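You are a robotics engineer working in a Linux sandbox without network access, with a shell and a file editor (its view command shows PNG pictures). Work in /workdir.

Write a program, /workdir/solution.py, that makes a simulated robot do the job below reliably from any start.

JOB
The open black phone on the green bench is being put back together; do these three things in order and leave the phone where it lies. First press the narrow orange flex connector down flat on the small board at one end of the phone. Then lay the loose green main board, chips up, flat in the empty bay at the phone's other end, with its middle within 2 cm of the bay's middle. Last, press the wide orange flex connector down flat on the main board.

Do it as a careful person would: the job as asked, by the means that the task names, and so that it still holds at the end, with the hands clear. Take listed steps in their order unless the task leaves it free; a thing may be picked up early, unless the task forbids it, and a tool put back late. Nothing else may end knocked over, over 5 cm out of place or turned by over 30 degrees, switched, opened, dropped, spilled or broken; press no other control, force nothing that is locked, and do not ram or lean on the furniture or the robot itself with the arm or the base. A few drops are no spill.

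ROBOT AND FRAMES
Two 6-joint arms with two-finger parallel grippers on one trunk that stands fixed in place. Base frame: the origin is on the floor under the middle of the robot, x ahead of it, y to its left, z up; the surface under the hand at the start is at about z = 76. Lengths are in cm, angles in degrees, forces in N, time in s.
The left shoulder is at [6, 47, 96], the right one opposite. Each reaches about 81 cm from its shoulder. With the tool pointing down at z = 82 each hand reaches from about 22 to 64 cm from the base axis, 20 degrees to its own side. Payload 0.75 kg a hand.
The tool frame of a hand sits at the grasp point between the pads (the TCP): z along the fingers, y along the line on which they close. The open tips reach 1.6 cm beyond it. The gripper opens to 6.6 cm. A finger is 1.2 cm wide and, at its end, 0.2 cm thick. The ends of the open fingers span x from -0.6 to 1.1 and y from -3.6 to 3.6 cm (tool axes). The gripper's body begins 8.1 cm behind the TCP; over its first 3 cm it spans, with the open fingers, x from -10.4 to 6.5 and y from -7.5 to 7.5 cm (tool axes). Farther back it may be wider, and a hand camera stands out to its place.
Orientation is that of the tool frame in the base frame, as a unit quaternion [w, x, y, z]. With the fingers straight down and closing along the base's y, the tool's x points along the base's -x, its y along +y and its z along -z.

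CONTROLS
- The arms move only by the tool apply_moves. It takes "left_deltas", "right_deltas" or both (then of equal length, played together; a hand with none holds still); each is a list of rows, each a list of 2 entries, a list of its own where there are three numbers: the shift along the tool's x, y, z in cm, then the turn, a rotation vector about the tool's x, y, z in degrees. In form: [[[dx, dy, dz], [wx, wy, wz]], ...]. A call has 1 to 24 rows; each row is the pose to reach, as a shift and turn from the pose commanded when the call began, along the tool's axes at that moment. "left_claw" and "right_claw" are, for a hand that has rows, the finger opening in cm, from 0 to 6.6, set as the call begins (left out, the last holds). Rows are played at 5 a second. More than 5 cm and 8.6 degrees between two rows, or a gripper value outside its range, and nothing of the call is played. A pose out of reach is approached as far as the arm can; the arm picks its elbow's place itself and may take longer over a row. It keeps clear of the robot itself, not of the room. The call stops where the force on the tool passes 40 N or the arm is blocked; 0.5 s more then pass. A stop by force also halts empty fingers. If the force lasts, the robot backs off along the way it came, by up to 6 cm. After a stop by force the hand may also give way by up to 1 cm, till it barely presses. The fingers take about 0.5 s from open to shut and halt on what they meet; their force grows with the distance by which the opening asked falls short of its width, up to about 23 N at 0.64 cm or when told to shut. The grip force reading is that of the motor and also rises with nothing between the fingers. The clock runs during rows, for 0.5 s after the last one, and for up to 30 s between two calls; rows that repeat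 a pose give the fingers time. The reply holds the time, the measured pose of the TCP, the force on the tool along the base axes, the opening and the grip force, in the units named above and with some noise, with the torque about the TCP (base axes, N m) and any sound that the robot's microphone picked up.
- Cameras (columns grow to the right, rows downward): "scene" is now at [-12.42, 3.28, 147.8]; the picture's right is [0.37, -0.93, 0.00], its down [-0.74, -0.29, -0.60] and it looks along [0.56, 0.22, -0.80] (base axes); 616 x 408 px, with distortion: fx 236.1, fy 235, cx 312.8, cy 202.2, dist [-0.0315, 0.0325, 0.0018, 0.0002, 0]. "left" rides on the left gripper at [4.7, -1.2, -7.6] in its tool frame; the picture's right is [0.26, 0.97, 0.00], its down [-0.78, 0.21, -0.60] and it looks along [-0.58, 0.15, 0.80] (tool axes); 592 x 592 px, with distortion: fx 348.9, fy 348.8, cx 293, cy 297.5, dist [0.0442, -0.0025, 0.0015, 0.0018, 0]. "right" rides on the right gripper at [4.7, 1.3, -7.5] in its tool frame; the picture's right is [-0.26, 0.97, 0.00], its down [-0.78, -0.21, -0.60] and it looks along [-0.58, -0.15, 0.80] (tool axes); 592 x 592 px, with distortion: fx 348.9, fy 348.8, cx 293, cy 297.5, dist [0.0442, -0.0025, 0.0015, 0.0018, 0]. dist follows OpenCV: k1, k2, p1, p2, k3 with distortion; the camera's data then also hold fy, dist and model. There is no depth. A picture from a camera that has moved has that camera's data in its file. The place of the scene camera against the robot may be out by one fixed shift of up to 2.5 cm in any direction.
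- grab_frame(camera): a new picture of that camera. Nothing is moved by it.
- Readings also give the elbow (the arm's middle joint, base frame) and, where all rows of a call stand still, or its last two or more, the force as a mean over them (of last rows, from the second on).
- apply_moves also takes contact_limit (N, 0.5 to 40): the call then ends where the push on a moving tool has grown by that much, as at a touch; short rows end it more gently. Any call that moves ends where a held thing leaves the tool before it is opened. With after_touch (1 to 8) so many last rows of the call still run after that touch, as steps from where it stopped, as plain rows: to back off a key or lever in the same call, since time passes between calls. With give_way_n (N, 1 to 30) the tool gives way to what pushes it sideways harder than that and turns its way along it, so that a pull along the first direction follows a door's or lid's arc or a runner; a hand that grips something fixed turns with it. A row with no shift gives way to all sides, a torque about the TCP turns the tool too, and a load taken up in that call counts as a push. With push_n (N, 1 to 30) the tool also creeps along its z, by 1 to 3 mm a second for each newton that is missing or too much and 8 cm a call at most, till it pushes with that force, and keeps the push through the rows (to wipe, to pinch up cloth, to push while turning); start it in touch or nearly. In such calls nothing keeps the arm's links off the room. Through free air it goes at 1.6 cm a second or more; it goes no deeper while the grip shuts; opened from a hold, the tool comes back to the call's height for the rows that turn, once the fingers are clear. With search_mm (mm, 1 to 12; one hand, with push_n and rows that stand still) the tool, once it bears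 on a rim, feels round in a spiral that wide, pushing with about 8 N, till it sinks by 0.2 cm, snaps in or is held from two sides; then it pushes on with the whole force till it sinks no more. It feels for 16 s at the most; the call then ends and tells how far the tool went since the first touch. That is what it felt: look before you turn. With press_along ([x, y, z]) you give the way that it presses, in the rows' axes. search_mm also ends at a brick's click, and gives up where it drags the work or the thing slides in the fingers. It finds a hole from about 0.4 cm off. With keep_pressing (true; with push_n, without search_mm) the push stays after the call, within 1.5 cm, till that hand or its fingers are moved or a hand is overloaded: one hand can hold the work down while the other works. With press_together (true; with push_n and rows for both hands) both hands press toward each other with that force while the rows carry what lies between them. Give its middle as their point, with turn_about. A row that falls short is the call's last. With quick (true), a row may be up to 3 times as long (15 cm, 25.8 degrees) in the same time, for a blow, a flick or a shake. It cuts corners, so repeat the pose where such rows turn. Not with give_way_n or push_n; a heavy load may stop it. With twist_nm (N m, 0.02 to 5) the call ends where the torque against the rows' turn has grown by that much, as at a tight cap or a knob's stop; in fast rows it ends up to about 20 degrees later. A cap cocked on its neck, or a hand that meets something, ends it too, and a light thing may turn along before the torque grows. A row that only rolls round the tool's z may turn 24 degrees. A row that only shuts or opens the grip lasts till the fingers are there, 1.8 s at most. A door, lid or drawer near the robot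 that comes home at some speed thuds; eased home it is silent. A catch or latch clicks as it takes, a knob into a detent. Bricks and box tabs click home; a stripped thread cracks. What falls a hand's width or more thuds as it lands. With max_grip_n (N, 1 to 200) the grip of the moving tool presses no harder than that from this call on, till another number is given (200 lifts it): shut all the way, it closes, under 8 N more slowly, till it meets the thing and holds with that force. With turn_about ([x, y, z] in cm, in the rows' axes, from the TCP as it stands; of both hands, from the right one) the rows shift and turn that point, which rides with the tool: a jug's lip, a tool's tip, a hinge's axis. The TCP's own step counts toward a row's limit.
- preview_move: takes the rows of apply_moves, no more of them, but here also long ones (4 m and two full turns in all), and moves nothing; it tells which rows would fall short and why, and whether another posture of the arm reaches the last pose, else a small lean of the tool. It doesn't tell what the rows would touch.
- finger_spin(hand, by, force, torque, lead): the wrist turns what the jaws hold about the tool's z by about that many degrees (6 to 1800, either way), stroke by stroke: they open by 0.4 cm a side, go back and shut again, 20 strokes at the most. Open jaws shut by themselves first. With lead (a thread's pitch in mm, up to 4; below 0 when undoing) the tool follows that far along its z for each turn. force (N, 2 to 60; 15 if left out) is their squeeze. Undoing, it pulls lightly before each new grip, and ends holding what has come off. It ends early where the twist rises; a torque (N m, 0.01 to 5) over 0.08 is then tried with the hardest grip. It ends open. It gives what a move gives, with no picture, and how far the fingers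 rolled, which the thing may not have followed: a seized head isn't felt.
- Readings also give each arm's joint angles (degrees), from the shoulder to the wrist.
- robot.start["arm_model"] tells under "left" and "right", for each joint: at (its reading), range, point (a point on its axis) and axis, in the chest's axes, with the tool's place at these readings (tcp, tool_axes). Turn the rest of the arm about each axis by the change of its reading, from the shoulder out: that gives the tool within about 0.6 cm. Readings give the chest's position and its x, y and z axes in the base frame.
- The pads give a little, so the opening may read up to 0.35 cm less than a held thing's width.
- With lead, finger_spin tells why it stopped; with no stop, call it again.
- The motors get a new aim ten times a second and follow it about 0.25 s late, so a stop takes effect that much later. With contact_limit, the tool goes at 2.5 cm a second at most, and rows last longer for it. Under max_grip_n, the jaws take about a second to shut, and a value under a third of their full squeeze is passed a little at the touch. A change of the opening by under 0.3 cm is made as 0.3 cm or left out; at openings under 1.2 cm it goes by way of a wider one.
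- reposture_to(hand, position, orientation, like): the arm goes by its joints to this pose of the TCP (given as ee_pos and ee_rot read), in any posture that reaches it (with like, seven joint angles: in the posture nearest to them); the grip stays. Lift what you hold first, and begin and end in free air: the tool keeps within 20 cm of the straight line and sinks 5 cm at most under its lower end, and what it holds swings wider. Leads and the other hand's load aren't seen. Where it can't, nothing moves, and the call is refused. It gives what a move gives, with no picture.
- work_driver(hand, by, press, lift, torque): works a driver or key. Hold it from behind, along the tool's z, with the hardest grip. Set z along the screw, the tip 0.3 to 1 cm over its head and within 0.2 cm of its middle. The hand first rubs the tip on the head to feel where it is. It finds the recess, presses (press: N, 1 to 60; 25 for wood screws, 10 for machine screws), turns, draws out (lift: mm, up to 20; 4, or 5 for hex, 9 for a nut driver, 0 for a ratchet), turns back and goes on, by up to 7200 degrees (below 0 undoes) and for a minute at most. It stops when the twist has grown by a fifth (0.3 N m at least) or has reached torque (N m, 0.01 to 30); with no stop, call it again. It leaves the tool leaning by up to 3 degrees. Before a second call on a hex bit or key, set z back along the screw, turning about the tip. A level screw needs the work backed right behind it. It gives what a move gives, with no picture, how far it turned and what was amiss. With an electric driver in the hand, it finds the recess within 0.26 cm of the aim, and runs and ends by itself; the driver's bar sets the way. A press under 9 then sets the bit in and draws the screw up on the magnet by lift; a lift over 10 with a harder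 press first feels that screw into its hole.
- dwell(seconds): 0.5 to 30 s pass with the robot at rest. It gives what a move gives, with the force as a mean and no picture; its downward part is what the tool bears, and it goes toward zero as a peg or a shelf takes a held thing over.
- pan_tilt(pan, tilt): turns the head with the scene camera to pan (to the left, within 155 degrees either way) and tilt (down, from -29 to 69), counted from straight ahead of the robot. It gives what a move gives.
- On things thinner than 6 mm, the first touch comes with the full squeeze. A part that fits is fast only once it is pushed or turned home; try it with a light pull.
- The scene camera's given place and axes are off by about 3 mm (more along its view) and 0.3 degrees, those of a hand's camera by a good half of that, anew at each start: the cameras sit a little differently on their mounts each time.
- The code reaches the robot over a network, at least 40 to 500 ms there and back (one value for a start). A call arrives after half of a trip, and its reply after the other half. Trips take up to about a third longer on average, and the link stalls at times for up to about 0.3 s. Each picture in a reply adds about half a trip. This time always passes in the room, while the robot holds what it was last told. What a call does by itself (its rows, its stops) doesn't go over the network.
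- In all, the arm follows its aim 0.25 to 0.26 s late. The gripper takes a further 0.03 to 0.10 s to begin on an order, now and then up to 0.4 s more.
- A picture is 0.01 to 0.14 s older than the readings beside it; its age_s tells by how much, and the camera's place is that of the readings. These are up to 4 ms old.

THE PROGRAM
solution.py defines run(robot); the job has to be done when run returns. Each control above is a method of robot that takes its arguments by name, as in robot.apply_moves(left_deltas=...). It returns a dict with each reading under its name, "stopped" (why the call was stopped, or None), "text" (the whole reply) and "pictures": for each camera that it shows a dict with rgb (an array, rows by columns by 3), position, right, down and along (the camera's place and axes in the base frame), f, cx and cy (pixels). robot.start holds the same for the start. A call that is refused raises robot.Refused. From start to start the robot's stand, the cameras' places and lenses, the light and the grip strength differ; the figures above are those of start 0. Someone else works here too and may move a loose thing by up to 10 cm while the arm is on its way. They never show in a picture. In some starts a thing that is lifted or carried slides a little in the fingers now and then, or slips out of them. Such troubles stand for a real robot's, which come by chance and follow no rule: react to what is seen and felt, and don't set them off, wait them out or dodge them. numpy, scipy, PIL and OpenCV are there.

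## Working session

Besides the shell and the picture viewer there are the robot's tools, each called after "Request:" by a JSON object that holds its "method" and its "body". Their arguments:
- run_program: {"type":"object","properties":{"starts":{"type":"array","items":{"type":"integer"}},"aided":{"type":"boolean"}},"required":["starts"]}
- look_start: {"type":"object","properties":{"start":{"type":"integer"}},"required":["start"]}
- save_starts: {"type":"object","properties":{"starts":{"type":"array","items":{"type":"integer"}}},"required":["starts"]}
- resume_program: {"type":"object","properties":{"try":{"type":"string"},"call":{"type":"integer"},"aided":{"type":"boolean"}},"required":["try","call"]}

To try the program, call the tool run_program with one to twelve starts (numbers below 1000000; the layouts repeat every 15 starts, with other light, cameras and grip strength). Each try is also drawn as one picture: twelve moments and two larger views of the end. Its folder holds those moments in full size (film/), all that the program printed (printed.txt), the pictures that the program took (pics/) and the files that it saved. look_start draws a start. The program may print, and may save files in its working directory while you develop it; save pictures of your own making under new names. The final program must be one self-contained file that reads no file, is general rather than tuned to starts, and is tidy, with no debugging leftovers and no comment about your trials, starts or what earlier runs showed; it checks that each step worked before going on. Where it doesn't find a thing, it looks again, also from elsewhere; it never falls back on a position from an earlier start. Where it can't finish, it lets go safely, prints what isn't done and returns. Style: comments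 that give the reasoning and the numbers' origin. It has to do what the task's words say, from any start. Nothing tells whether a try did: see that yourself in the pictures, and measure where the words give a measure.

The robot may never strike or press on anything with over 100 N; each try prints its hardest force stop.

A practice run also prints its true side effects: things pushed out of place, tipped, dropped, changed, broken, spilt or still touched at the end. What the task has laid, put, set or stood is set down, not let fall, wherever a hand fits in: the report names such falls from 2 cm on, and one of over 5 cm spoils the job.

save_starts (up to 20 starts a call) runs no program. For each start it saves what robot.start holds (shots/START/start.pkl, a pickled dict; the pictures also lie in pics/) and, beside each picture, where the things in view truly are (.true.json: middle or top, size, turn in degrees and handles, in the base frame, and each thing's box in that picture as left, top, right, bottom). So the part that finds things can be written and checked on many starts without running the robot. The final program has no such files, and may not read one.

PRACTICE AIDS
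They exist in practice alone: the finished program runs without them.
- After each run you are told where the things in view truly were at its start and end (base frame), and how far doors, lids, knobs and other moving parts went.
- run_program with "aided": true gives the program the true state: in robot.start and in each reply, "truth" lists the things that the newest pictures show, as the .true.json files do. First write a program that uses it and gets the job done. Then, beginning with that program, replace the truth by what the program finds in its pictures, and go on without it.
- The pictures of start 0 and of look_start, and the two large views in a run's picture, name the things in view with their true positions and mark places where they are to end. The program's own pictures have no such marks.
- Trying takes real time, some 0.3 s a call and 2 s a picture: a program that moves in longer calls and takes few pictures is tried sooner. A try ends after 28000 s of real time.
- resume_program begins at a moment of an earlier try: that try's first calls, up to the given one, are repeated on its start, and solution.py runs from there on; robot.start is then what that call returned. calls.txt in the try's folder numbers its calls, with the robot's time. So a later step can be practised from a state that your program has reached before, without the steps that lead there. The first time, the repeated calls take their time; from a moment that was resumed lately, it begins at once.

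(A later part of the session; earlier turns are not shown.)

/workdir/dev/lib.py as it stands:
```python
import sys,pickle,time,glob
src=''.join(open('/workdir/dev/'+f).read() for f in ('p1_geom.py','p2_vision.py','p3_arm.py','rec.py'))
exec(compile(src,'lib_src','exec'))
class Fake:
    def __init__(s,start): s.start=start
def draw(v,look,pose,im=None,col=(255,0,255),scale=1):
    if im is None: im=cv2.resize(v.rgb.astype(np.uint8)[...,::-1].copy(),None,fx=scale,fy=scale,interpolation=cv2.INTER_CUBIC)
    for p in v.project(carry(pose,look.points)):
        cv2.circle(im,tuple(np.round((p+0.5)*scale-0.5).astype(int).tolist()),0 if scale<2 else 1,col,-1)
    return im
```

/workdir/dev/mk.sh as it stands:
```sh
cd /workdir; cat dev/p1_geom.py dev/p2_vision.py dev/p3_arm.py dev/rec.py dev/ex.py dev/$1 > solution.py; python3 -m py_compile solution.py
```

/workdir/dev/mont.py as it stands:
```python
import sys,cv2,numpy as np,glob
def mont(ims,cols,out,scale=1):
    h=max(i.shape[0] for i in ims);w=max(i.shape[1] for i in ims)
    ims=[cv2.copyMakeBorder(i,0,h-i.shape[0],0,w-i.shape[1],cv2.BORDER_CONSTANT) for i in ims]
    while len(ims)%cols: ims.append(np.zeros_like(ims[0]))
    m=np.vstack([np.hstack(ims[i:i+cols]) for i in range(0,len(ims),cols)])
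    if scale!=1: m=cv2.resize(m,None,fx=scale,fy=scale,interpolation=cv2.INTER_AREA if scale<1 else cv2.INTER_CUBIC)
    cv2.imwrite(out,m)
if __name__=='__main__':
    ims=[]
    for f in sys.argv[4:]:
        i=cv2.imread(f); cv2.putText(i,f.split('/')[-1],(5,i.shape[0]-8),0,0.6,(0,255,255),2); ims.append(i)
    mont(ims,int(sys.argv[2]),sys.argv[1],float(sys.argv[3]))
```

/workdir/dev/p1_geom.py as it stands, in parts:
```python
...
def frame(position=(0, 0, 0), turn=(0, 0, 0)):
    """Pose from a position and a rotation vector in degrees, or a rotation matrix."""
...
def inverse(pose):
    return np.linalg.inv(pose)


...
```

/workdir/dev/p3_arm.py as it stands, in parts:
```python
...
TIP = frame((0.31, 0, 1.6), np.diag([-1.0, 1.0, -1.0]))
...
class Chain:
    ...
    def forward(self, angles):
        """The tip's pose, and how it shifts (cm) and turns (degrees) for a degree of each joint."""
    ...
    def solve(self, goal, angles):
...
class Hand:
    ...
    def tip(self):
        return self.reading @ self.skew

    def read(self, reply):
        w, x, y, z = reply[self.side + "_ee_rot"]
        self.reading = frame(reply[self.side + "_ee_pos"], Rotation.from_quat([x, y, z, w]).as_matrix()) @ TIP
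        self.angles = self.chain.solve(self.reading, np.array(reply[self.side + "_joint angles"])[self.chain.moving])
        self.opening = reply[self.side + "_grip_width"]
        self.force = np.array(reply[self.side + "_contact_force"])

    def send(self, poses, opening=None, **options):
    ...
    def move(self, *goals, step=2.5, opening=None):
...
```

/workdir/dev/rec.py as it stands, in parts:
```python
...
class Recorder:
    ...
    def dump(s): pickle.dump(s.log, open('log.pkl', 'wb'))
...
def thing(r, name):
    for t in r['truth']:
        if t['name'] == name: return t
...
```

```bash
cd /workdir; cut -c1-200 runs/008_start1/printed.txt | sed 's/narrow 22; //; s/; tile.*//' | head -48; rm -f v/a.png;  ls runs/008_start1/pics | grep png | tr '\n' ' '
```

```text
0.9880952380952381 [ 0.12  0.07 -0.22]
0.9761904761904762 [-0.06  0.14 -0.09]
  6 err [ 0.38 -0.43  0.16] [-1.23  0.77 -0.51] fit 258/291 obj [41.78 14.35 77.08] 3.7 Fz 5.7
  8 err [ 0.08 -0.32  0.01] [-0.5  -0.   -0.08] fit 265/298 obj [41.77 14.37 77.05] 3.8 Fz 2.9
  10 err [-0.07 -0.16  0.03] [-0.18  0.25  0.29] fit 267/305 obj [41.73 14.39 77.06] 3.8 Fz 3.1
  12 err [-0.03 -0.18  0.15] [-0.08  0.23  0.22] fit 243/295 obj [41.78 14.3  77.08] 3.7 Fz 5.9
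  14 err [ 0.12 -0.29 -0.05] [-0.08  0.17  0.16] fit 240/290 obj [41.78 14.29 77.08] 3.7 Fz 4.4
  16 err [ 0.18 -0.19  0.05] [-0.34 -0.13  0.01] fit 241/288 obj [41.75 14.3  77.1 ] 3.7 Fz 4.2
  18 err [ 0.09 -0.16 -0.1 ] [-0.13  0.24 -0.03] fit 242/290 obj [41.75 14.27 77.1 ] 3.7 Fz 5.0
  20 err [ 0.07 -0.08  0.12] [-0.1   0.34  0.07] fit 238/290 obj [41.75 14.32 77.09] 3.7 Fz 7.9
22 tip [-2.74  0.03 -0.01] [   1.48   -1.36 -178.  ] w 4.4 board [42.2, 13.9, 77.5] y-92 t1; wide f 24
24 lift board [-0.56 15.79  2.  ] [ 0.67  0.45 -2.06] 0.79 213 | 0.85 11 held [-2.74  0.13 -0.03] [ -1.46   1.78 177.99] w 4.4 Fz -9.7
        [43.52 -1.5  75.8 ] board [42.0, 14.0, 78.1] y-92 t2; wide f 24
28 aim [0.   6.84 2.24] board [-0.01  7.05  2.09] [ 5.81 -0.2   0.13] 0.78 210 | 0.94 120 held [-2.74  0.12 -0.03] [ -1.51   1.47 178.03] w 4.4 Fz 1.6
        [43.37 -1.77 75.84] board [43.1, 5.0, 78.2] y-90 t7; wide f 24; phone [43.0, -2.0, 76.4] y-90 t0
30 aim [0.   6.74 1.44] board [-0.05  6.82  1.38] [6.28 0.19 0.14] 0.74 199 | 0.94 105 held [-2.74  0.12 -0.03] [ -1.69   1.31 178.01] w 4.4 Fz 3.3
        [43.35 -1.76 75.88] board [43.0, 4.8, 77.5] y-90 t7; wide f 24; phone [43.0, -2.0, 76.4] y-90 t0
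32 aim [0.   6.64 0.89] board [-0.11  6.7   0.82] [ 6.35 -0.26  0.36] 0.75 201 | 0.94 91 held [-2.74  0.13 -0.04] [ -1.28   1.46 178.13] w 4.4 Fz 4.4
        [43.34 -1.76 75.87] board [43.0, 4.7, 77.0] y-90 t7; wide f 24; phone [43.0, -2.0, 76.4] y-90 t0
34 aim [0.   6.24 0.89] board [-0.03  6.39  0.74] [ 6.44 -0.01 -0.03] 0.74 198 | 0.92 96 held [-2.74  0.13 -0.03] [ -1.12   1.45 178.13] w 4.4 Fz 3.0
        [43.29 -1.73 75.88] board [43.0, 4.4, 76.9] y-90 t7; wide f 24; phone [43.0, -2.0, 76.4] y-90 t0
36 aim [0.   5.84 0.89] board [-0.15  6.17  0.72] [6.97 0.06 0.04] 0.71 190 | 0.94 101 held [-2.74  0.12 -0.03] [ -1.07   1.58 178.12] w 4.4 Fz 2.8
        [43.3  -1.73 75.87] board [42.9, 4.2, 76.9] y-90 t8; wide f 24; phone [43.0, -2.0, 76.4] y-90 t0
38 aim [0.   5.69 0.89] board [0.11 5.67 0.79] [ 5.78 -0.53 -0.11] 0.70 188 | 0.58 66 held [-2.74  0.12 -0.03] [ -1.02   1.44 178.13] w 4.4 Fz 3.9
        [43.3  -1.73 75.87] board [43.2, 3.7, 76.9] y-90 t7; wide f 24; phone [43.1, -2.3, 76.4] y-90 t0
40 aim [0.   5.59 0.89] board [-0.02  5.83  0.77] [ 6.51 -0.07 -0.02] 0.68 183 | 0.57 70 held [-2.74  0.12 -0.03] [ -1.05   1.62 178.15] w 4.4 Fz 2.6
        [43.3  -1.73 75.87] board [43.0, 3.9, 76.9] y-90 t7; wide f 24; phone [43.1, -2.3, 76.4] y-90 t0
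42 open board [-0.03  5.82  0.68] [ 6.25 -0.14 -0.01] 0.62 170 | 0.56 64 held [-2.84  0.21 -0.09] [ -0.56   0.54 178.07] w 4.8 Fz 2.6
        [43.3  -1.73 75.87] board [43.0, 3.8, 76.8] y-90 t7; wide f 24; phone [43.1, -2.3, 76.4] y-90 t0
44 up board [-0.11  5.9   0.64] [ 6.15 -0.31 -0.08] 0.73 202 | 0.60 80 held [-2.94  0.52 -1.04] [  0.69  -1.19 178.01] w 4.8 Fz -6.8
        [43.3  -1.73 75.87] board [42.9, 3.9, 76.8] y-90 t7; wide f 24; phone [43.0, -2.3, 76.4] y-89 t0
46 away board [-0.26  5.95 -0.63] [ 0.46 -1.27 -7.09] 0.11 24 | 0.94 162 held [-3.54 -2.6  -3.15] [  1.58   0.08 173.57] w 6.6 Fz -5.1
        [43.11 -1.96 75.86] board [42.9, 3.9, 76.8] y-90 t7; wide f 24; phone [43.0, -2.3, 76.4] y-89 t0
49 tip [0.13 3.74 1.69] board [0.08 6.16 0.72] [ 5.88  0.77 -0.68] 0.52 97 | 0.95 133 held [-0.1  -2.11 -0.88] [ -1.57   9.43 178.83] w 0.0 Fz 4.6
        [43.17 -2.19 75.89] board [42.9, 3.9, 76.8] y-90 t7; wide f 24; phone [43.0, -2.3, 76.4] y-89 t0
51 tip [-0.01  3.95  1.23] board [0.32 6.17 0.71] [ 6.01  0.77 -0.7 ] 0.52 102 | 0.95 125 held [-0.41 -2.15 -0.5 ] [ -1.37   9.21 179.04] w 0.0 Fz 2.4
        [43.2  -2.19 75.89] board [42.9, 3.9, 76.8] y-90 t7; wide f 24; phone [43.0, -2.3, 76.4] y-89 t0
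53 tip [0.07 3.8  1.08] board [0.22 6.18 0.71] [ 5.86  0.53 -0.72] 0.41 77 | 0.94 117 held [-0.21 -2.29 -0.37] [ -1.15   9.14 178.97] w 0.0 Fz 2.1
        [43.19 -2.21 75.88] board [42.9, 3.9, 76.8] y-90 t7; wide f 18; phone [43.0, -2.3, 76.4] y-89 t0
55 tip [0.05 3.74 0.79] board [0.31 6.17 0.72] [ 5.66  0.84 -0.57] 0.48 90 | 0.92 109 held [-0.31 -2.35 -0.05] [ -1.7    8.86 179.14] w 0.0 Fz 2.7
        [43.18 -2.22 75.88] board [42.9, 3.9, 76.8] y-90 t7; wide f 2; phone [43.0, -2.3, 76.4] y-89 t0
  [56] heard: thud
57 tip [0.08 3.73 0.76] board [0.31 6.18 0.71] [ 5.54  0.9  -0.54] 0.45 84 | 0.93 109 held [-0.29 -2.36 -0.03] [ -2.11   8.72 179.16] w 0.0 Fz -5.3
        [43.18 -2.21 75.89] board [42.9, 3.9, 76.8] y-90 t7; wide f -0; phone [43.0, -2.3, 76.4] y-89 t0
59 tip [0.03 3.78 0.74] board [0.31 6.17 0.69] [ 5.5   0.55 -0.49] 0.47 89 | 0.93 109 held [-0.32 -2.33 -0.04] [ -1.92   8.59 179.22] w 0.0 Fz -4.8
        [43.16 -2.2  75.88] board [42.9, 3.9, 76.8] y-90 t7; wide f -0; phone [43.0, -2.3, 76.4] y-89 t0
61 tip [-0.1   3.94  0.75] board [0.31 6.17 0.69] [ 5.41  0.8  -0.43] 0.45 85 | 0.94 111 held [-0.46 -2.19 -0.06] [ -1.81   7.82 179.34] w 0.0 Fz -2.0
        [43.13 -2.13 75.89] board [42.9, 3.9, 76.8] y-90 t7; wide f -0; phone [43.0, -2.3, 76.4] y-89 t0
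000_left.png 000_right.png 000_scene.png 005_left.png 007_left.png 010_left.png 012_left.png 014_left.png 016_left.png 018_left.png 021_left.png 023_left.png 025_left.png 027_left.png 030_left.png 032_left.png 034_left.png 036_left.png 039_left.png 041_left.png 043_left.png 045_left.png 048_left.png 050_left.png 052_left.png 056_left.png 058_left.png 060_left.png 062_left.png 064_left.png 067_left.png 069_left.png 071_left.png 073_left.png 077_left.png 
```

```bash
cd /workdir; cat > dev/jt.py <<'E'
exec(open('/workdir/dev/lib.py').read())
def joints(d,side):
    log=pickle.load(open(d+'/log.pkl','rb')); H=Hand(Fake(log[0][2]),side); out=[]
    for i,(name,kw,r) in enumerate(log):
        if name=='apply_moves' and side+'_deltas' in kw:
            q0=H.angles; base=H.sent@inverse(TIP); qs=[H.chain.solve(H.sent,q0)]
            for row in kw[side+'_deltas']:
                P=base@frame(row[0],row[1])@TIP; qs.append(H.chain.solve(P,qs[-1]))
            H.read(r); H.sent=H.reading if r['stopped'] else P
            out.append((i,q0,np.array(qs),H.angles,r))
    return out
if __name__=='__main__':
    for i,q0,qs,q1,r in joints(sys.argv[1],sys.argv[2]):
        print('%3d n%2d'%(i,len(qs)-1),'dcmd',qs[-1]-qs[0],'dq',q1-q0,'lead',qs[-1]-q1)
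E
python3 dev/jt.py runs/008_start1 left | sed 's/  */ /g'
```

```text
 2 n24 dcmd [ 9.09 14.85 -12.71 0.09 -3.63 -163.66] dq [ 8.88 16.51 -13.17 -0.07 -3.39 -163.2 ] lead [ 0.21 -1.66 0.46 0.15 -0.23 -0.46]
 3 n 3 dcmd [ 0.66 1.57 0.86 0. -0.94 -6.84] dq [ 0.77 -0.03 0.68 -0.15 -0.89 -6.65] lead [ 0.1 -0.05 0.64 0.3 -0.28 -0.65]
 5 n 8 dcmd [ -6.53 0.78 17.34 -2.02 -18.19 -1.68] dq [ -6.3 -0.02 17.64 -1.83 -18.37 -2.2 ] lead [-0.12 0.74 0.33 0.11 -0.1 -0.14]
 7 n 3 dcmd [-0.64 0.47 -1.38 1.5 -0.28 -1.07] dq [-0.78 0.51 -0.63 1.44 -0.03 -1.2 ] lead [ 0.03 0.7 -0.42 0.17 -0.35 -0.01]
 9 n 2 dcmd [ 0.26 -0.05 0.03 0.13 -0.25 0.5 ] dq [ 0.03 -0. -0.08 -0.02 -0.4 0.51] lead [ 0.25 0.65 -0.31 0.33 -0.2 -0.01]
 11 n 4 dcmd [ 0.01 3.31 1.98 0.03 -4.57 -0.39] dq [-0.02 3.4 0.75 0.18 -4. -0.21] lead [ 0.28 0.56 0.93 0.17 -0.78 -0.18]
 13 n 2 dcmd [ 0.03 0.18 0.05 -0.02 0.06 -0.06] dq [ 0.06 -0.07 0.56 -0.1 -0.4 0.01] lead [ 0.25 0.81 0.42 0.25 -0.31 -0.25]
 15 n 3 dcmd [ 0.02 0.03 -1.32 0.03 0.83 -0.05] dq [ 0.12 0.16 -0.56 0.12 0.81 -0.07] lead [ 0.15 0.68 -0.34 0.16 -0.29 -0.22]
 17 n 3 dcmd [ 0.04 -0.05 1.14 -0.34 -0.75 0.6 ] dq [ 0.01 0.1 0.17 -0.32 -0.66 0.21] lead [ 0.18 0.53 0.63 0.15 -0.38 0.17]
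 19 n 3 dcmd [ 0.02 0.93 -0.01 0.19 -1.05 -0.36] dq [ 0.09 0.67 0.07 -0.02 -0.9 0.11] lead [ 0.11 0.79 0.56 0.35 -0.53 -0.29]
 21 n 5 dcmd [0. 0. 0. 0. 0. 0.] dq [-0.01 -0.01 0.07 -0.01 -0.22 0. ] lead [ 0.12 0.8 0.49 0.36 -0.31 -0.29]
 23 n 5 dcmd [-0. -3.14 -1.02 0.01 1.84 -0.02] dq [ 0.03 -0.69 -0.16 0.14 1.41 -0.07] lead [ 0.09 -1.65 -0.37 0.23 0.12 -0.25]
 25 n 6 dcmd [ 7.8 12.33 -19.57 -0.57 8.97 10.44] dq [ 7.64 9.96 -19.12 -0.44 8.98 10.06] lead [ 0.25 0.72 -0.82 0.1 0.12 0.14]
 27 n 7 dcmd [ -0.54 6.27 -12.46 -3.43 10.53 0.53] dq [ -0.13 6.22 -12.33 -3.31 10.06 0.72] lead [-0.15 0.76 -0.95 -0.02 0.59 -0.06]
 29 n 3 dcmd [ 0.61 1.25 -0.96 -0.24 -0.06 0.41] dq [ 0.27 1.66 -1.83 -0.27 0.83 0.33] lead [ 0.19 0.35 -0.08 0.01 -0.3 0.02]
 31 n 4 dcmd [ 0.16 0.41 1.34 -0.26 -1.35 0.29] dq [ 0.19 0.52 0.1 -0.2 -0.72 0.42] lead [ 0.16 0.24 1.16 -0.05 -0.93 -0.12]
 33 n 3 dcmd [ 0.15 0.78 -2.69 0.44 1.76 -0.43] dq [ 0.01 0.85 -1.55 0.31 0.88 -0.38] lead [ 0.3 0.18 0.02 0.08 -0.05 -0.16]
 35 n 2 dcmd [ 0.25 0.74 -1.25 -0.02 0.81 0.64] dq [ 0.34 0.66 -1.19 -0.21 0.95 0.46] lead [ 0.21 0.26 -0.04 0.27 -0.19 0.02]
 37 n 3 dcmd [ 0.07 0.01 -0.44 0.14 -1.03 -0.24] dq [ 0.03 0.24 -0.69 0.07 -0.74 -0.22] lead [ 0.26 0.02 0.21 0.33 -0.49 -0. ]
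 39 n 3 dcmd [ 0.06 0.56 -0.61 -0.01 1.58 0.35] dq [ 0.03 0.15 -0.21 0.09 0.8 0.09] lead [ 0.29 0.42 -0.18 0.24 0.29 0.26]
 41 n 4 dcmd [0. 0. 0. 0. 0. 0.] dq [ 0.05 0.23 -0.42 -0.04 0.71 0.14] lead [ 0.24 0.19 0.24 0.28 -0.42 0.12]
 43 n 6 dcmd [ 0. -3. -0.69 0.03 2.53 -0.38] dq [ 0.03 -0.64 -0.68 0.03 2.4 -0.01] lead [ 0.21 -2.16 0.23 0.28 -0.29 -0.25]
 45 n 4 dcmd [ 1.26 -1.14 0.54 3.37 -4.98 -1.55] dq [ 1.31 -0.94 0.13 3.25 -4.94 -1.46] lead [ 0.16 -2.36 0.64 0.4 -0.32 -0.34]
 47 n 4 dcmd [-3.87 6.88 -9.7 0.25 5. -3.07] dq [-3.92 4.47 -9.17 0.32 4.83 -3.63] lead [ 0.21 0.05 0.11 0.33 -0.15 0.22]
 48 n 5 dcmd [ 0.32 0.84 1.37 0.01 -2.15 0.47] dq [ 0.26 0.7 0.48 0.06 -1.84 0.73] lead [ 0.26 0.19 1. 0.28 -0.46 -0.04]
 50 n 4 dcmd [ 0.11 1.13 -2.43 -0.39 1.13 -0.01] dq [ 0.12 0.87 -0.91 -0.09 0.55 -0.1 ] lead [ 0.26 0.45 -0.53 -0.02 0.13 0.05]
 52 n 2 dcmd [-0.02 0.5 -0.72 -0.03 0.26 -0.02] dq [-0.01 0.76 -1.23 0. 0.48 -0.01] lead [ 0.24 0.2 -0.01 -0.05 -0.09 0.05]
 54 n 2 dcmd [ 0.02 0.38 -0.17 -0.03 -0.45 -0.07] dq [ 0.09 0.59 -0.6 -0.07 0.1 -0.01] lead [ 0.17 -0.01 0.4 -0.01 -0.63 -0.01]
 56 n 3 dcmd [ 0. -2.25 0.84 0.05 -0. -0.03] dq [ 0.06 -0.09 0.25 -0.19 -0.29 0.11] lead [ 0.11 -2.17 1. 0.23 -0.35 -0.16]
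 58 n 5 dcmd [ 0. 0.31 0.16 0. 0. -0. ] dq [ 0.07 -0.19 0.38 -0.17 -0.16 0.11] lead [ 0.05 -1.67 0.77 0.39 -0.19 -0.27]
 60 n 5 dcmd [ 0. 0.31 0.16 0. 0. -0. ] dq [-0. -0.21 0.4 0.08 0.29 -0.02] lead [ 0.05 -1.14 0.53 0.32 -0.48 -0.25]
 62 n 5 dcmd [ 0. 0.31 0.16 0. -0. -0. ] dq [ 0.02 0.09 -0.23 -0.07 0.24 0.03] lead [ 0.02 -0.92 0.92 0.39 -0.71 -0.28]
 64 n 5 dcmd [ 0. 0.31 0.16 0. -0. -0. ] dq [-0.05 -0.12 0.36 0.11 -0.59 -0.06] lead [ 0.07 -0.48 0.71 0.29 -0.13 -0.22]
 66 n 6 dcmd [-0. -2.91 -1.35 0.01 1.9 -0.04] dq [ 0.03 -0.57 -1.78 -0.1 2.7 -0. ] lead [ 0.04 -2.82 1.15 0.39 -0.93 -0.25]
 67 n 3 dcmd [ 3.79 -5.18 8.92 0.31 -3.35 3.97] dq [ 3.64 -5.48 8.76 0.37 -3.52 3.63] lead [ 0.18 -2.52 1.3 0.34 -0.76 0.08]
```

```bash
cd /workdir; cat > dev/e7.py <<'E'
def run(robot):
    rb = Recorder(robot)
    X = thing(robot.start, 'open black phone')['centre'][0]
    try:
        L, R = Hand(rb, 'left'), Hand(rb, 'right')
        R.move(frame((X, -25, 95)))
        L.move(frame((X, 12, 96), (0, 0, -90)), frame((X - 2.5, 3.6, 81), (0, 0, -180)), step=4)
        def rest(n):
            for k in range(n):
                r = rb.dwell(seconds=0.5); L.read(r)
                print('   ', r['clock'], L.tip[:3, 3], L.chain.solve(L.sent, L.angles) - L.angles)
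        rest(8)
        for d in ((0, 0, -1), (0, -0.5, 0), (0, 0.3, 0), (0.3, 0, 0)):
            goal = frame(d) @ L.tip
            L.move(goal, step=0.5); print(d, goal[:3, 3], L.tip[:3, 3], L.chain.solve(L.sent, L.angles) - L.angles); rest(5)
    finally:
        rb.dump()
E
sh dev/mk.sh e7.py
```

```text
(no output)
```

Request:
{"method": "run_program", "body": {"starts": [1], "aided": true}}

```text
start 1: the program ran to its end; ended at 43 s after 35 calls; force stops 0; side effects: none; picture: runs/009_start1/film.png
truly, at the start (base frame, cm): narrow flex connector middle [44.0, -8.5, 76.8], turned to 22.0 degrees (shut 0.0, open 100.0); main board middle [42.0, 14.0, 77.4], turned -90.0 degrees; main board bay top [43.0, 3.6, 76.3], turned -89.0 degrees; wide flex connector middle [43.1, 1.7, 76.9], turned to 24.0 degrees (shut 0.0, open 100.0); charging board middle [42.4, -9.1, 76.5], turned -90.0 degrees; open black phone middle [43.0, -2.0, 76.4], turned -90.0 degrees; ceramic soldering tile middle [42.0, 14.0, 76.6], turned -90.0 degrees; alcohol dabber pot middle [53.5, 22.5, 78.6], turned -90.0 degrees; warmer dial middle [60.5, -9.5, 79.8], turned to 0.0 degrees (shut 0.0, open 270.0); warmer switch middle [61.1, -14.8, 79.8], turned to -11.0 degrees (shut -11.0, open 11.0); flux jar lid middle [55.0, -27.0, 78.8], turned -90.0 degrees; flux swab middle [44.1, -31.0, 76.3], turned -4.0 degrees; flux jar middle [55.0, -27.0, 77.5], turned -90.0 degrees; opening pick middle [53.9, 30.1, 76.1], turned 10.0 degrees; opening pick middle [54.8, 33.7, 76.1], turned -40.0 degrees; screen warmer middle [68.0, -7.0, 80.5], turned -90.0 degrees
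truly, at the end (base frame, cm): narrow flex connector middle [44.0, -8.5, 76.8], turned to 22.0 degrees (shut 0.0, open 100.0); main board middle [42.0, 14.0, 77.4], turned -90.0 degrees; main board bay top [43.0, 3.6, 76.3], turned -89.0 degrees; wide flex connector middle [43.1, 1.7, 76.9], turned to 24.0 degrees (shut 0.0, open 100.0); open black phone middle [43.0, -2.0, 76.4], turned -90.0 degrees; ceramic soldering tile middle [42.0, 14.0, 76.6], turned -90.0 degrees; charging board middle [42.4, -9.1, 76.5], turned -90.0 degrees; bench drawer middle [51.3, -4.2, 65.9], slid to 0.0 (shut 0.0, open 32.0); flux jar lid middle [55.0, -27.0, 78.8], turned -90.0 degrees; flux swab middle [44.1, -31.0, 76.3], turned -4.0 degrees; alcohol dabber pot middle [53.5, 22.5, 78.6], turned -90.0 degrees; flux jar middle [55.0, -27.0, 77.5], turned -90.0 degrees; warmer dial middle [60.5, -9.5, 79.8], turned to 0.0 degrees (shut 0.0, open 270.0); test button middle [64.2, 12.1, 78.0], slid to -0.0 (shut 0.0, open 0.2); warmer switch middle [61.1, -14.8, 79.8], turned to -11.0 degrees (shut -11.0, open 11.0); screen warmer middle [68.0, -7.0, 80.5], turned -90.0 degrees
truly, parts that move: narrow flex connector turns from 0 (shut) to 100 (open) degrees: 22 at the start, 22 to 22 on the way, 22 at the end; wide flex connector turns from 0 (shut) to 100 (open) degrees: 24 at the start, 24 to 24 on the way, 24 at the end; warmer dial turns from 0 (shut) to 270 (open) degrees: 0 at the start, 0 to 0 on the way, 0 at the end; warmer switch turns from -11 (shut) to 11 (open) degrees: -11 at the start, -11 to -11 on the way, -11 at the end; bench drawer slides from 0 (shut) to 320 (open) mm: 0 at the start, 0 to 0 on the way, 0 at the end; test button slides from 0 (shut) to 2 (open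) mm: -0 at the start, -0 to -0 on the way, -0 at the end
    9.8 [40.51  3.57 81.14] [ 0.25  0.5  -0.31  0.05 -0.22 -0.44]
    10.8 [40.54  3.49 81.14] [ 0.19  0.36 -0.04  0.15 -0.27 -0.41]
    11.9 [40.55  3.47 81.15] [ 0.18  0.31  0.07  0.15 -0.34 -0.42]
    12.9 [40.56  3.45 81.15] [ 0.14  0.34  0.03  0.24 -0.24 -0.49]
    14.0 [40.55  3.43 81.14] [ 0.12  0.3   0.07  0.24 -0.25 -0.51]
    15.0 [40.55  3.42 81.14] [ 0.11  0.29  0.11  0.24 -0.27 -0.4 ]
    16.1 [40.55  3.41 81.13] [ 0.1   0.26  0.14  0.24 -0.27 -0.41]
    17.1 [40.55  3.4  81.13] [ 0.1   0.24  0.18  0.24 -0.29 -0.41]
(0, 0, -1) [40.55  3.4  80.13] [40.53  3.43 80.12] [ 0.13  0.57  0.48  0.16 -0.16  0.1 ]
    19.7 [40.51  3.45 80.08] [ 0.1   0.53  0.48  0.24 -0.21  0.05]
    20.8 [40.53  3.46 80.02] [ 0.12  0.47  0.47  0.24 -0.14 -0.05]
    21.8 [40.51  3.47 79.98] [ 0.15  0.42  0.5   0.14 -0.19  0.01]
    22.9 [40.47  3.5  79.93] [ 0.11  0.42  0.4   0.22 -0.17 -0.05]
    23.9 [40.46  3.51 79.9 ] [ 0.11  0.43  0.32  0.22 -0.1  -0.05]
(0, -0.5, 0) [40.46  3.01 79.9 ] [40.42  3.15 79.77] [ 0.25  0.42 -0.33  0.35  0.03  0.27]
    26.3 [40.43  3.13 79.78] [ 0.27  0.45 -0.37  0.27  0.13  0.31]
    27.4 [40.43  3.11 79.79] [ 0.26  0.42 -0.29  0.27  0.08  0.3 ]
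    28.4 [40.43  3.08 79.82] [ 0.24  0.38 -0.16  0.27 -0.01  0.28]
    29.5 [40.43  3.06 79.83] [ 0.23  0.35 -0.08  0.27 -0.06  0.27]
    30.5 [40.43  3.05 79.83] [ 0.19  0.39 -0.16  0.37  0.05  0.2 ]
(0, 0.3, 0) [40.43  3.35 79.83] [40.4   3.63 79.36] [-0.04 -1.81  1.04  0.34 -0.79 -0.28]
    32.7 [40.39  3.65 79.36] [-0.04 -1.76  0.94  0.34 -0.73 -0.28]
    33.8 [40.39  3.66 79.36] [-0.03 -1.74  0.9   0.34 -0.72 -0.27]
    34.8 [40.39  3.68 79.37] [-0.02 -1.69  0.83  0.34 -0.69 -0.26]
    35.9 [40.4   3.71 79.37] [ 0.01 -1.65  0.75  0.34 -0.65 -0.23]
    36.9 [40.4   3.72 79.38] [ 0.02 -1.62  0.71  0.34 -0.65 -0.22]
(0.3, 0, 0) [40.7   3.72 79.38] [40.64  3.83 79.36] [-0.24  0.73 -0.87  0.51  0.38 -0.65]
    39.1 [40.67  3.82 79.37] [-0.19  0.75 -0.89  0.43  0.47 -0.58]
    40.2 [40.69  3.81 79.38] [-0.18  0.71 -0.79  0.43  0.41 -0.57]
    41.2 [40.71  3.8  79.37] [-0.17  0.65 -0.69  0.44  0.38 -0.56]
    42.3 [40.73  3.8  79.37] [-0.16  0.62 -0.63  0.44  0.35 -0.55]
    43.3 [40.75  3.79 79.37] [-0.15  0.57 -0.54  0.44  0.3  -0.54]
```

```bash
cd /workdir; cat runs/009_start1/printed.txt
```

```text
    9.8 [40.51  3.57 81.14] [ 0.25  0.5  -0.31  0.05 -0.22 -0.44]
    10.8 [40.54  3.49 81.14] [ 0.19  0.36 -0.04  0.15 -0.27 -0.41]
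    11.9 [40.55  3.47 81.15] [ 0.18  0.31  0.07  0.15 -0.34 -0.42]
    12.9 [40.56  3.45 81.15] [ 0.14  0.34  0.03  0.24 -0.24 -0.49]
    14.0 [40.55  3.43 81.14] [ 0.12  0.3   0.07  0.24 -0.25 -0.51]
    15.0 [40.55  3.42 81.14] [ 0.11  0.29  0.11  0.24 -0.27 -0.4 ]
    16.1 [40.55  3.41 81.13] [ 0.1   0.26  0.14  0.24 -0.27 -0.41]
    17.1 [40.55  3.4  81.13] [ 0.1   0.24  0.18  0.24 -0.29 -0.41]
(0, 0, -1) [40.55  3.4  80.13] [40.53  3.43 80.12] [ 0.13  0.57  0.48  0.16 -0.16  0.1 ]
    19.7 [40.51  3.45 80.08] [ 0.1   0.53  0.48  0.24 -0.21  0.05]
    20.8 [40.53  3.46 80.02] [ 0.12  0.47  0.47  0.24 -0.14 -0.05]
    21.8 [40.51  3.47 79.98] [ 0.15  0.42  0.5   0.14 -0.19  0.01]
    22.9 [40.47  3.5  79.93] [ 0.11  0.42  0.4   0.22 -0.17 -0.05]
    23.9 [40.46  3.51 79.9 ] [ 0.11  0.43  0.32  0.22 -0.1  -0.05]
(0, -0.5, 0) [40.46  3.01 79.9 ] [40.42  3.15 79.77] [ 0.25  0.42 -0.33  0.35  0.03  0.27]
    26.3 [40.43  3.13 79.78] [ 0.27  0.45 -0.37  0.27  0.13  0.31]
    27.4 [40.43  3.11 79.79] [ 0.26  0.42 -0.29  0.27  0.08  0.3 ]
    28.4 [40.43  3.08 79.82] [ 0.24  0.38 -0.16  0.27 -0.01  0.28]
    29.5 [40.43  3.06 79.83] [ 0.23  0.35 -0.08  0.27 -0.06  0.27]
    30.5 [40.43  3.05 79.83] [ 0.19  0.39 -0.16  0.37  0.05  0.2 ]
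(0, 0.3, 0) [40.43  3.35 79.83] [40.4   3.63 79.36] [-0.04 -1.81  1.04  0.34 -0.79 -0.28]
    32.7 [40.39  3.65 79.36] [-0.04 -1.76  0.94  0.34 -0.73 -0.28]
    33.8 [40.39  3.66 79.36] [-0.03 -1.74  0.9   0.34 -0.72 -0.27]
    34.8 [40.39  3.68 79.37] [-0.02 -1.69  0.83  0.34 -0.69 -0.26]
    35.9 [40.4   3.71 79.37] [ 0.01 -1.65  0.75  0.34 -0.65 -0.23]
    36.9 [40.4   3.72 79.38] [ 0.02 -1.62  0.71  0.34 -0.65 -0.22]
(0.3, 0, 0) [40.7   3.72 79.38] [40.64  3.83 79.36] [-0.24  0.73 -0.87  0.51  0.38 -0.65]
    39.1 [40.67  3.82 79.37] [-0.19  0.75 -0.89  0.43  0.47 -0.58]
    40.2 [40.69  3.81 79.38] [-0.18  0.71 -0.79  0.43  0.41 -0.57]
    41.2 [40.71  3.8  79.37] [-0.17  0.65 -0.69  0.44  0.38 -0.56]
    42.3 [40.73  3.8  79.37] [-0.16  0.62 -0.63  0.44  0.35 -0.55]
    43.3 [40.75  3.79 79.37] [-0.15  0.57 -0.54  0.44  0.3  -0.54]
```

```bash
cd /workdir; cat > dev/e8.py <<'E'
def run(robot):
    rb = Recorder(robot)
    X = thing(robot.start, 'open black phone')['centre'][0]
    try:
        L, R = Hand(rb, 'left'), Hand(rb, 'right')
        R.move(frame((X, -25, 95)))
        L.move(frame((X, 12, 96), (0, 0, -90)), frame((X - 2.5, 3.6, 86), (0, 0, -180)), step=4)
        q = L.chain.solve(L.sent, L.angles)
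        step = np.array([0.1, 0.25, -0.25, 0.1, 0.15, 0.1])
        out = []
        for s in [1] * 20 + [-1] * 30 + [1] * 20:
            q = q + s * step
            r = L.send([L.chain.forward(q)[0]]); out.append((r['clock'], q, L.angles))
        pickle.dump(out, open('id.pkl', 'wb'))
    finally:
        rb.dump()
E
sh dev/mk.sh e8.py; python3 -c "import matplotlib; print(matplotlib.__version__)"
```

```text
Traceback (most recent call last):
  File "<string>", line 1, in <module>
    import matplotlib; print(matplotlib.__version__)
    ^^^^^^^^^^^^^^^^^
ModuleNotFoundError: No module named 'matplotlib'
```

Request:
{"method": "run_program", "body": {"starts": [1,3], "aided": true}}

```text
start 1: the program ran to its end; ended at 62 s after 73 calls; force stops 0; side effects: none; picture: runs/010_start1/film.png
truly, at the start (base frame, cm): narrow flex connector middle [44.0, -8.5, 76.8], turned to 22.0 degrees (shut 0.0, open 100.0); main board middle [42.0, 14.0, 77.4], turned -90.0 degrees; main board bay top [43.0, 3.6, 76.3], turned -89.0 degrees; wide flex connector middle [43.1, 1.7, 76.9], turned to 24.0 degrees (shut 0.0, open 100.0); charging board middle [42.4, -9.1, 76.5], turned -90.0 degrees; open black phone middle [43.0, -2.0, 76.4], turned -90.0 degrees; ceramic soldering tile middle [42.0, 14.0, 76.6], turned -90.0 degrees; alcohol dabber pot middle [53.5, 22.5, 78.6], turned -90.0 degrees; warmer dial middle [60.5, -9.5, 79.8], turned to 0.0 degrees (shut 0.0, open 270.0); warmer switch middle [61.1, -14.8, 79.8], turned to -11.0 degrees (shut -11.0, open 11.0); flux jar lid middle [55.0, -27.0, 78.8], turned -90.0 degrees; flux swab middle [44.1, -31.0, 76.3], turned -4.0 degrees; flux jar middle [55.0, -27.0, 77.5], turned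 -90.0 degrees; opening pick middle [53.9, 30.1, 76.1], turned 10.0 degrees; opening pick middle [54.8, 33.7, 76.1], turned -40.0 degrees; screen warmer middle [68.0, -7.0, 80.5], turned -90.0 degrees
truly, at the end (base frame, cm): narrow flex connector middle [44.0, -8.5, 76.8], turned to 22.0 degrees (shut 0.0, open 100.0); main board middle [42.0, 14.0, 77.4], turned -90.0 degrees; main board bay top [43.0, 3.6, 76.3], turned -89.0 degrees; wide flex connector middle [43.1, 1.7, 76.9], turned to 24.0 degrees (shut 0.0, open 100.0); open black phone middle [43.0, -2.0, 76.4], turned -90.0 degrees; ceramic soldering tile middle [42.0, 14.0, 76.6], turned -90.0 degrees; charging board middle [42.4, -9.1, 76.5], turned -90.0 degrees; flux jar lid middle [55.0, -27.0, 78.8], turned -90.0 degrees; flux swab middle [44.1, -31.0, 76.3], turned -4.0 degrees; flux jar middle [55.0, -27.0, 77.5], turned -90.0 degrees; bench drawer middle [51.3, -4.2, 65.9], slid to 0.0 (shut 0.0, open 32.0); warmer dial middle [60.5, -9.5, 79.8], turned to 0.0 degrees (shut 0.0, open 270.0); alcohol dabber pot middle [53.5, 22.5, 78.6], turned -90.0 degrees; warmer switch middle [61.1, -14.8, 79.8], turned to -11.0 degrees (shut -11.0, open 11.0); test button middle [64.2, 12.1, 78.0], slid to -0.0 (shut 0.0, open 0.2); screen warmer middle [68.0, -7.0, 80.5], turned -90.0 degrees
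truly, parts that move: narrow flex connector turns from 0 (shut) to 100 (open) degrees: 22 at the start, 22 to 22 on the way, 22 at the end; wide flex connector turns from 0 (shut) to 100 (open) degrees: 24 at the start, 24 to 24 on the way, 24 at the end; warmer dial turns from 0 (shut) to 270 (open) degrees: 0 at the start, 0 to 0 on the way, 0 at the end; warmer switch turns from -11 (shut) to 11 (open) degrees: -11 at the start, -11 to -11 on the way, -11 at the end; test button slides from 0 (shut) to 2 (open) mm: -0 at the start, -0 to -0 on the way, -0 at the end; bench drawer slides from 0 (shut) to 320 (open) mm: 0 at the start, 0 to 0 on the way, 0 at the end

start 3: the program ran to its end; ended at 65 s after 73 calls; force stops 0; side effects: none; picture: runs/010_start3/film.png
truly, at the start (base frame, cm): narrow flex connector middle [34.0, -8.5, 76.8], turned to 22.0 degrees (shut 0.0, open 100.0); main board middle [32.0, 14.0, 77.4], turned -90.0 degrees; main board bay top [33.0, 3.6, 76.3], turned -89.0 degrees; wide flex connector middle [33.1, 1.7, 76.9], turned to 24.0 degrees (shut 0.0, open 100.0); alcohol dabber pot middle [43.5, 22.5, 78.6], turned -90.0 degrees; charging board middle [32.4, -9.1, 76.5], turned -90.0 degrees; open black phone middle [33.0, -2.0, 76.4], turned -90.0 degrees; ceramic soldering tile middle [32.0, 14.0, 76.6], turned -90.0 degrees; power key middle [36.9, -0.1, 76.4], slid to -0.0 (shut 0.0, open 0.1); opening pick middle [43.9, 30.1, 76.1], turned 10.0 degrees; opening pick middle [44.8, 33.7, 76.1], turned -40.0 degrees; test button middle [54.2, 12.1, 78.0], slid to -0.0 (shut 0.0, open 0.2); board brush middle [52.4, 30.3, 76.4], turned -10.0 degrees; warmer dial middle [50.5, -9.5, 79.8],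 turned to 0.0 degrees (shut 0.0, open 270.0); opening pick middle [44.4, 37.0, 76.1], turned -90.0 degrees; cell tester middle [58.0, 15.5, 77.2], turned -90.0 degrees
truly, at the end (base frame, cm): narrow flex connector middle [34.0, -8.5, 76.8], turned to 22.0 degrees (shut 0.0, open 100.0); main board middle [32.0, 14.0, 77.4], turned -90.0 degrees; main board bay top [33.0, 3.6, 76.3], turned -89.0 degrees; wide flex connector middle [33.1, 1.7, 76.9], turned to 24.0 degrees (shut 0.0, open 100.0); open black phone middle [33.0, -2.0, 76.4], turned -90.0 degrees; power key middle [36.9, -0.1, 76.4], slid to -0.0 (shut 0.0, open 0.1); ceramic soldering tile middle [32.0, 14.0, 76.6], turned -90.0 degrees; charging board middle [32.4, -9.1, 76.5], turned -90.0 degrees; flux swab middle [34.1, -31.0, 76.3], turned -4.0 degrees; flux jar lid middle [45.0, -27.0, 78.8], turned -90.0 degrees; flux jar middle [45.0, -27.0, 77.5], turned -90.0 degrees; bench drawer middle [41.3, -4.2, 65.9], slid to 0.0 (shut 0.0, open 32.0); warmer dial middle [50.5, -9.5, 79.8], turned to 0.0 degrees (shut 0.0, open 270.0); alcohol dabber pot middle [43.5, 22.5, 78.6], turned -90.0 degrees; warmer switch middle [51.1, -14.8, 79.8], turned to -11.0 degrees (shut -11.0, open 11.0); test button middle [54.2, 12.1, 78.0], slid to -0.0 (shut 0.0, open 0.2)
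truly, parts that move: narrow flex connector turns from 0 (shut) to 100 (open) degrees: 22 at the start, 22 to 22 on the way, 22 at the end; wide flex connector turns from 0 (shut) to 100 (open) degrees: 24 at the start, 24 to 24 on the way, 24 at the end; power key slides from 0 (shut) to 1 (open) mm: -0 at the start, -0 to -0 on the way, -0 at the end; test button slides from 0 (shut) to 2 (open) mm: -0 at the start, -0 to -0 on the way, -0 at the end; warmer dial turns from 0 (shut) to 270 (open) degrees: 0 at the start, 0 to 0 on the way, 0 at the end; warmer switch turns from -11 (shut) to 11 (open) degrees: -11 at the start, -11 to -11 on the way, -11 at the end; bench drawer slides from 0 (shut) to 320 (open) mm: 0 at the start, 0 to 0 on the way, 0 at the end
```

```bash
cd /workdir; cat > dev/plot.py <<'E'
import cv2,numpy as np
def panel(series,w=520,h=210,title=''):
    im=np.full((h,w,3),255,np.uint8); al=np.concatenate([np.c_[x,y] for x,y in series]); lo,hi=al.min(0),al.max(0); sp=np.maximum(hi-lo,1e-6)
    f=lambda p:((p-lo)/sp*[w-60,-(h-35)]+[50,h-15]).astype(np.int32)
    for (x,y),c in zip(series,[(200,0,0),(0,0,220),(0,150,0),(0,0,0),(200,0,200),(0,150,200)]*5):
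        P=f(np.c_[x,y]); cv2.polylines(im,[P],False,c,1,cv2.LINE_AA)
        for p in P: cv2.circle(im,tuple(p.tolist()),2,c,-1)
    for t in np.linspace(lo[1],hi[1],5): cv2.putText(im,'%.2f'%t,(0,int(f(np.array([0,t]))[1])+4),0,0.4,(0,0,0),1)
    cv2.putText(im,title+' x %.1f..%.1f'%(lo[0],hi[0]),(60,12),0,0.45,(0,0,0),1); return im
E
python3 - <<'E'
import pickle,sys,numpy as np
sys.path.append('dev'); from plot import *; from mont import mont
ims=[]
for d in('010_start1','010_start3'):
    o=pickle.load(open('runs/%s/id.pkl'%d,'rb')); c=np.array([x[1] for x in o]); q=np.array([x[2] for x in o])
    for j in range(6): ims.append(panel([(q[a:b,j],(c-q)[a:b,j]) for a,b in((0,20),(19,50),(49,70))],title='%s j%d lead vs q'%(d,j)))
mont(ims,3,'v/a.png')
E
```

```text
(no output)
```

View /workdir/v/a.png

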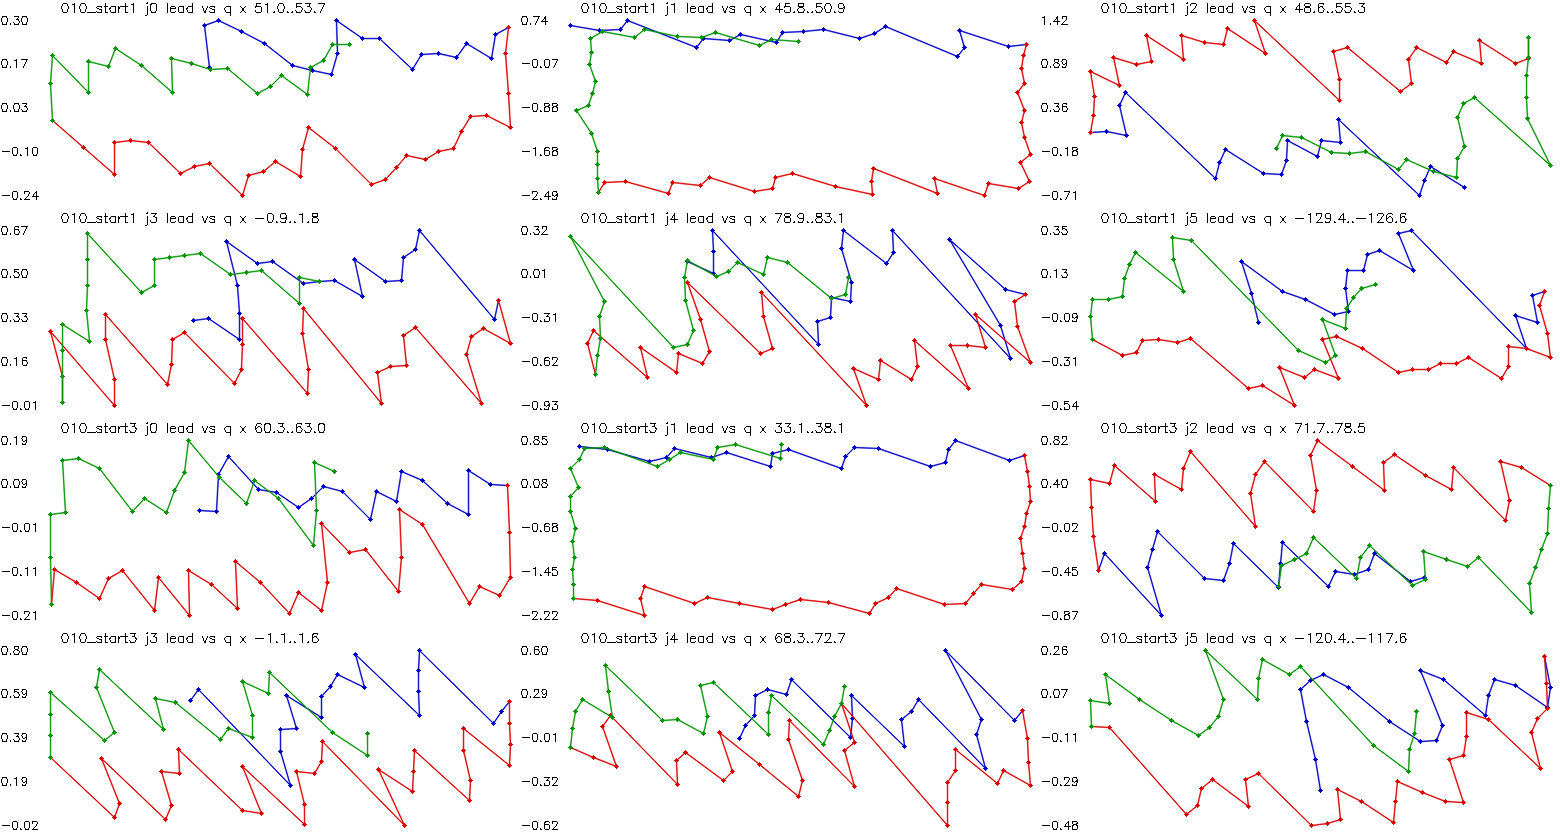

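```bash
cd /workdir; rm -f v/a.png; python3 dev/mont.py v/a.png 3 0.85 runs/008_start1/pics/0{05,23,45,52,56,77}_left.png
```

```text
(no output)
```

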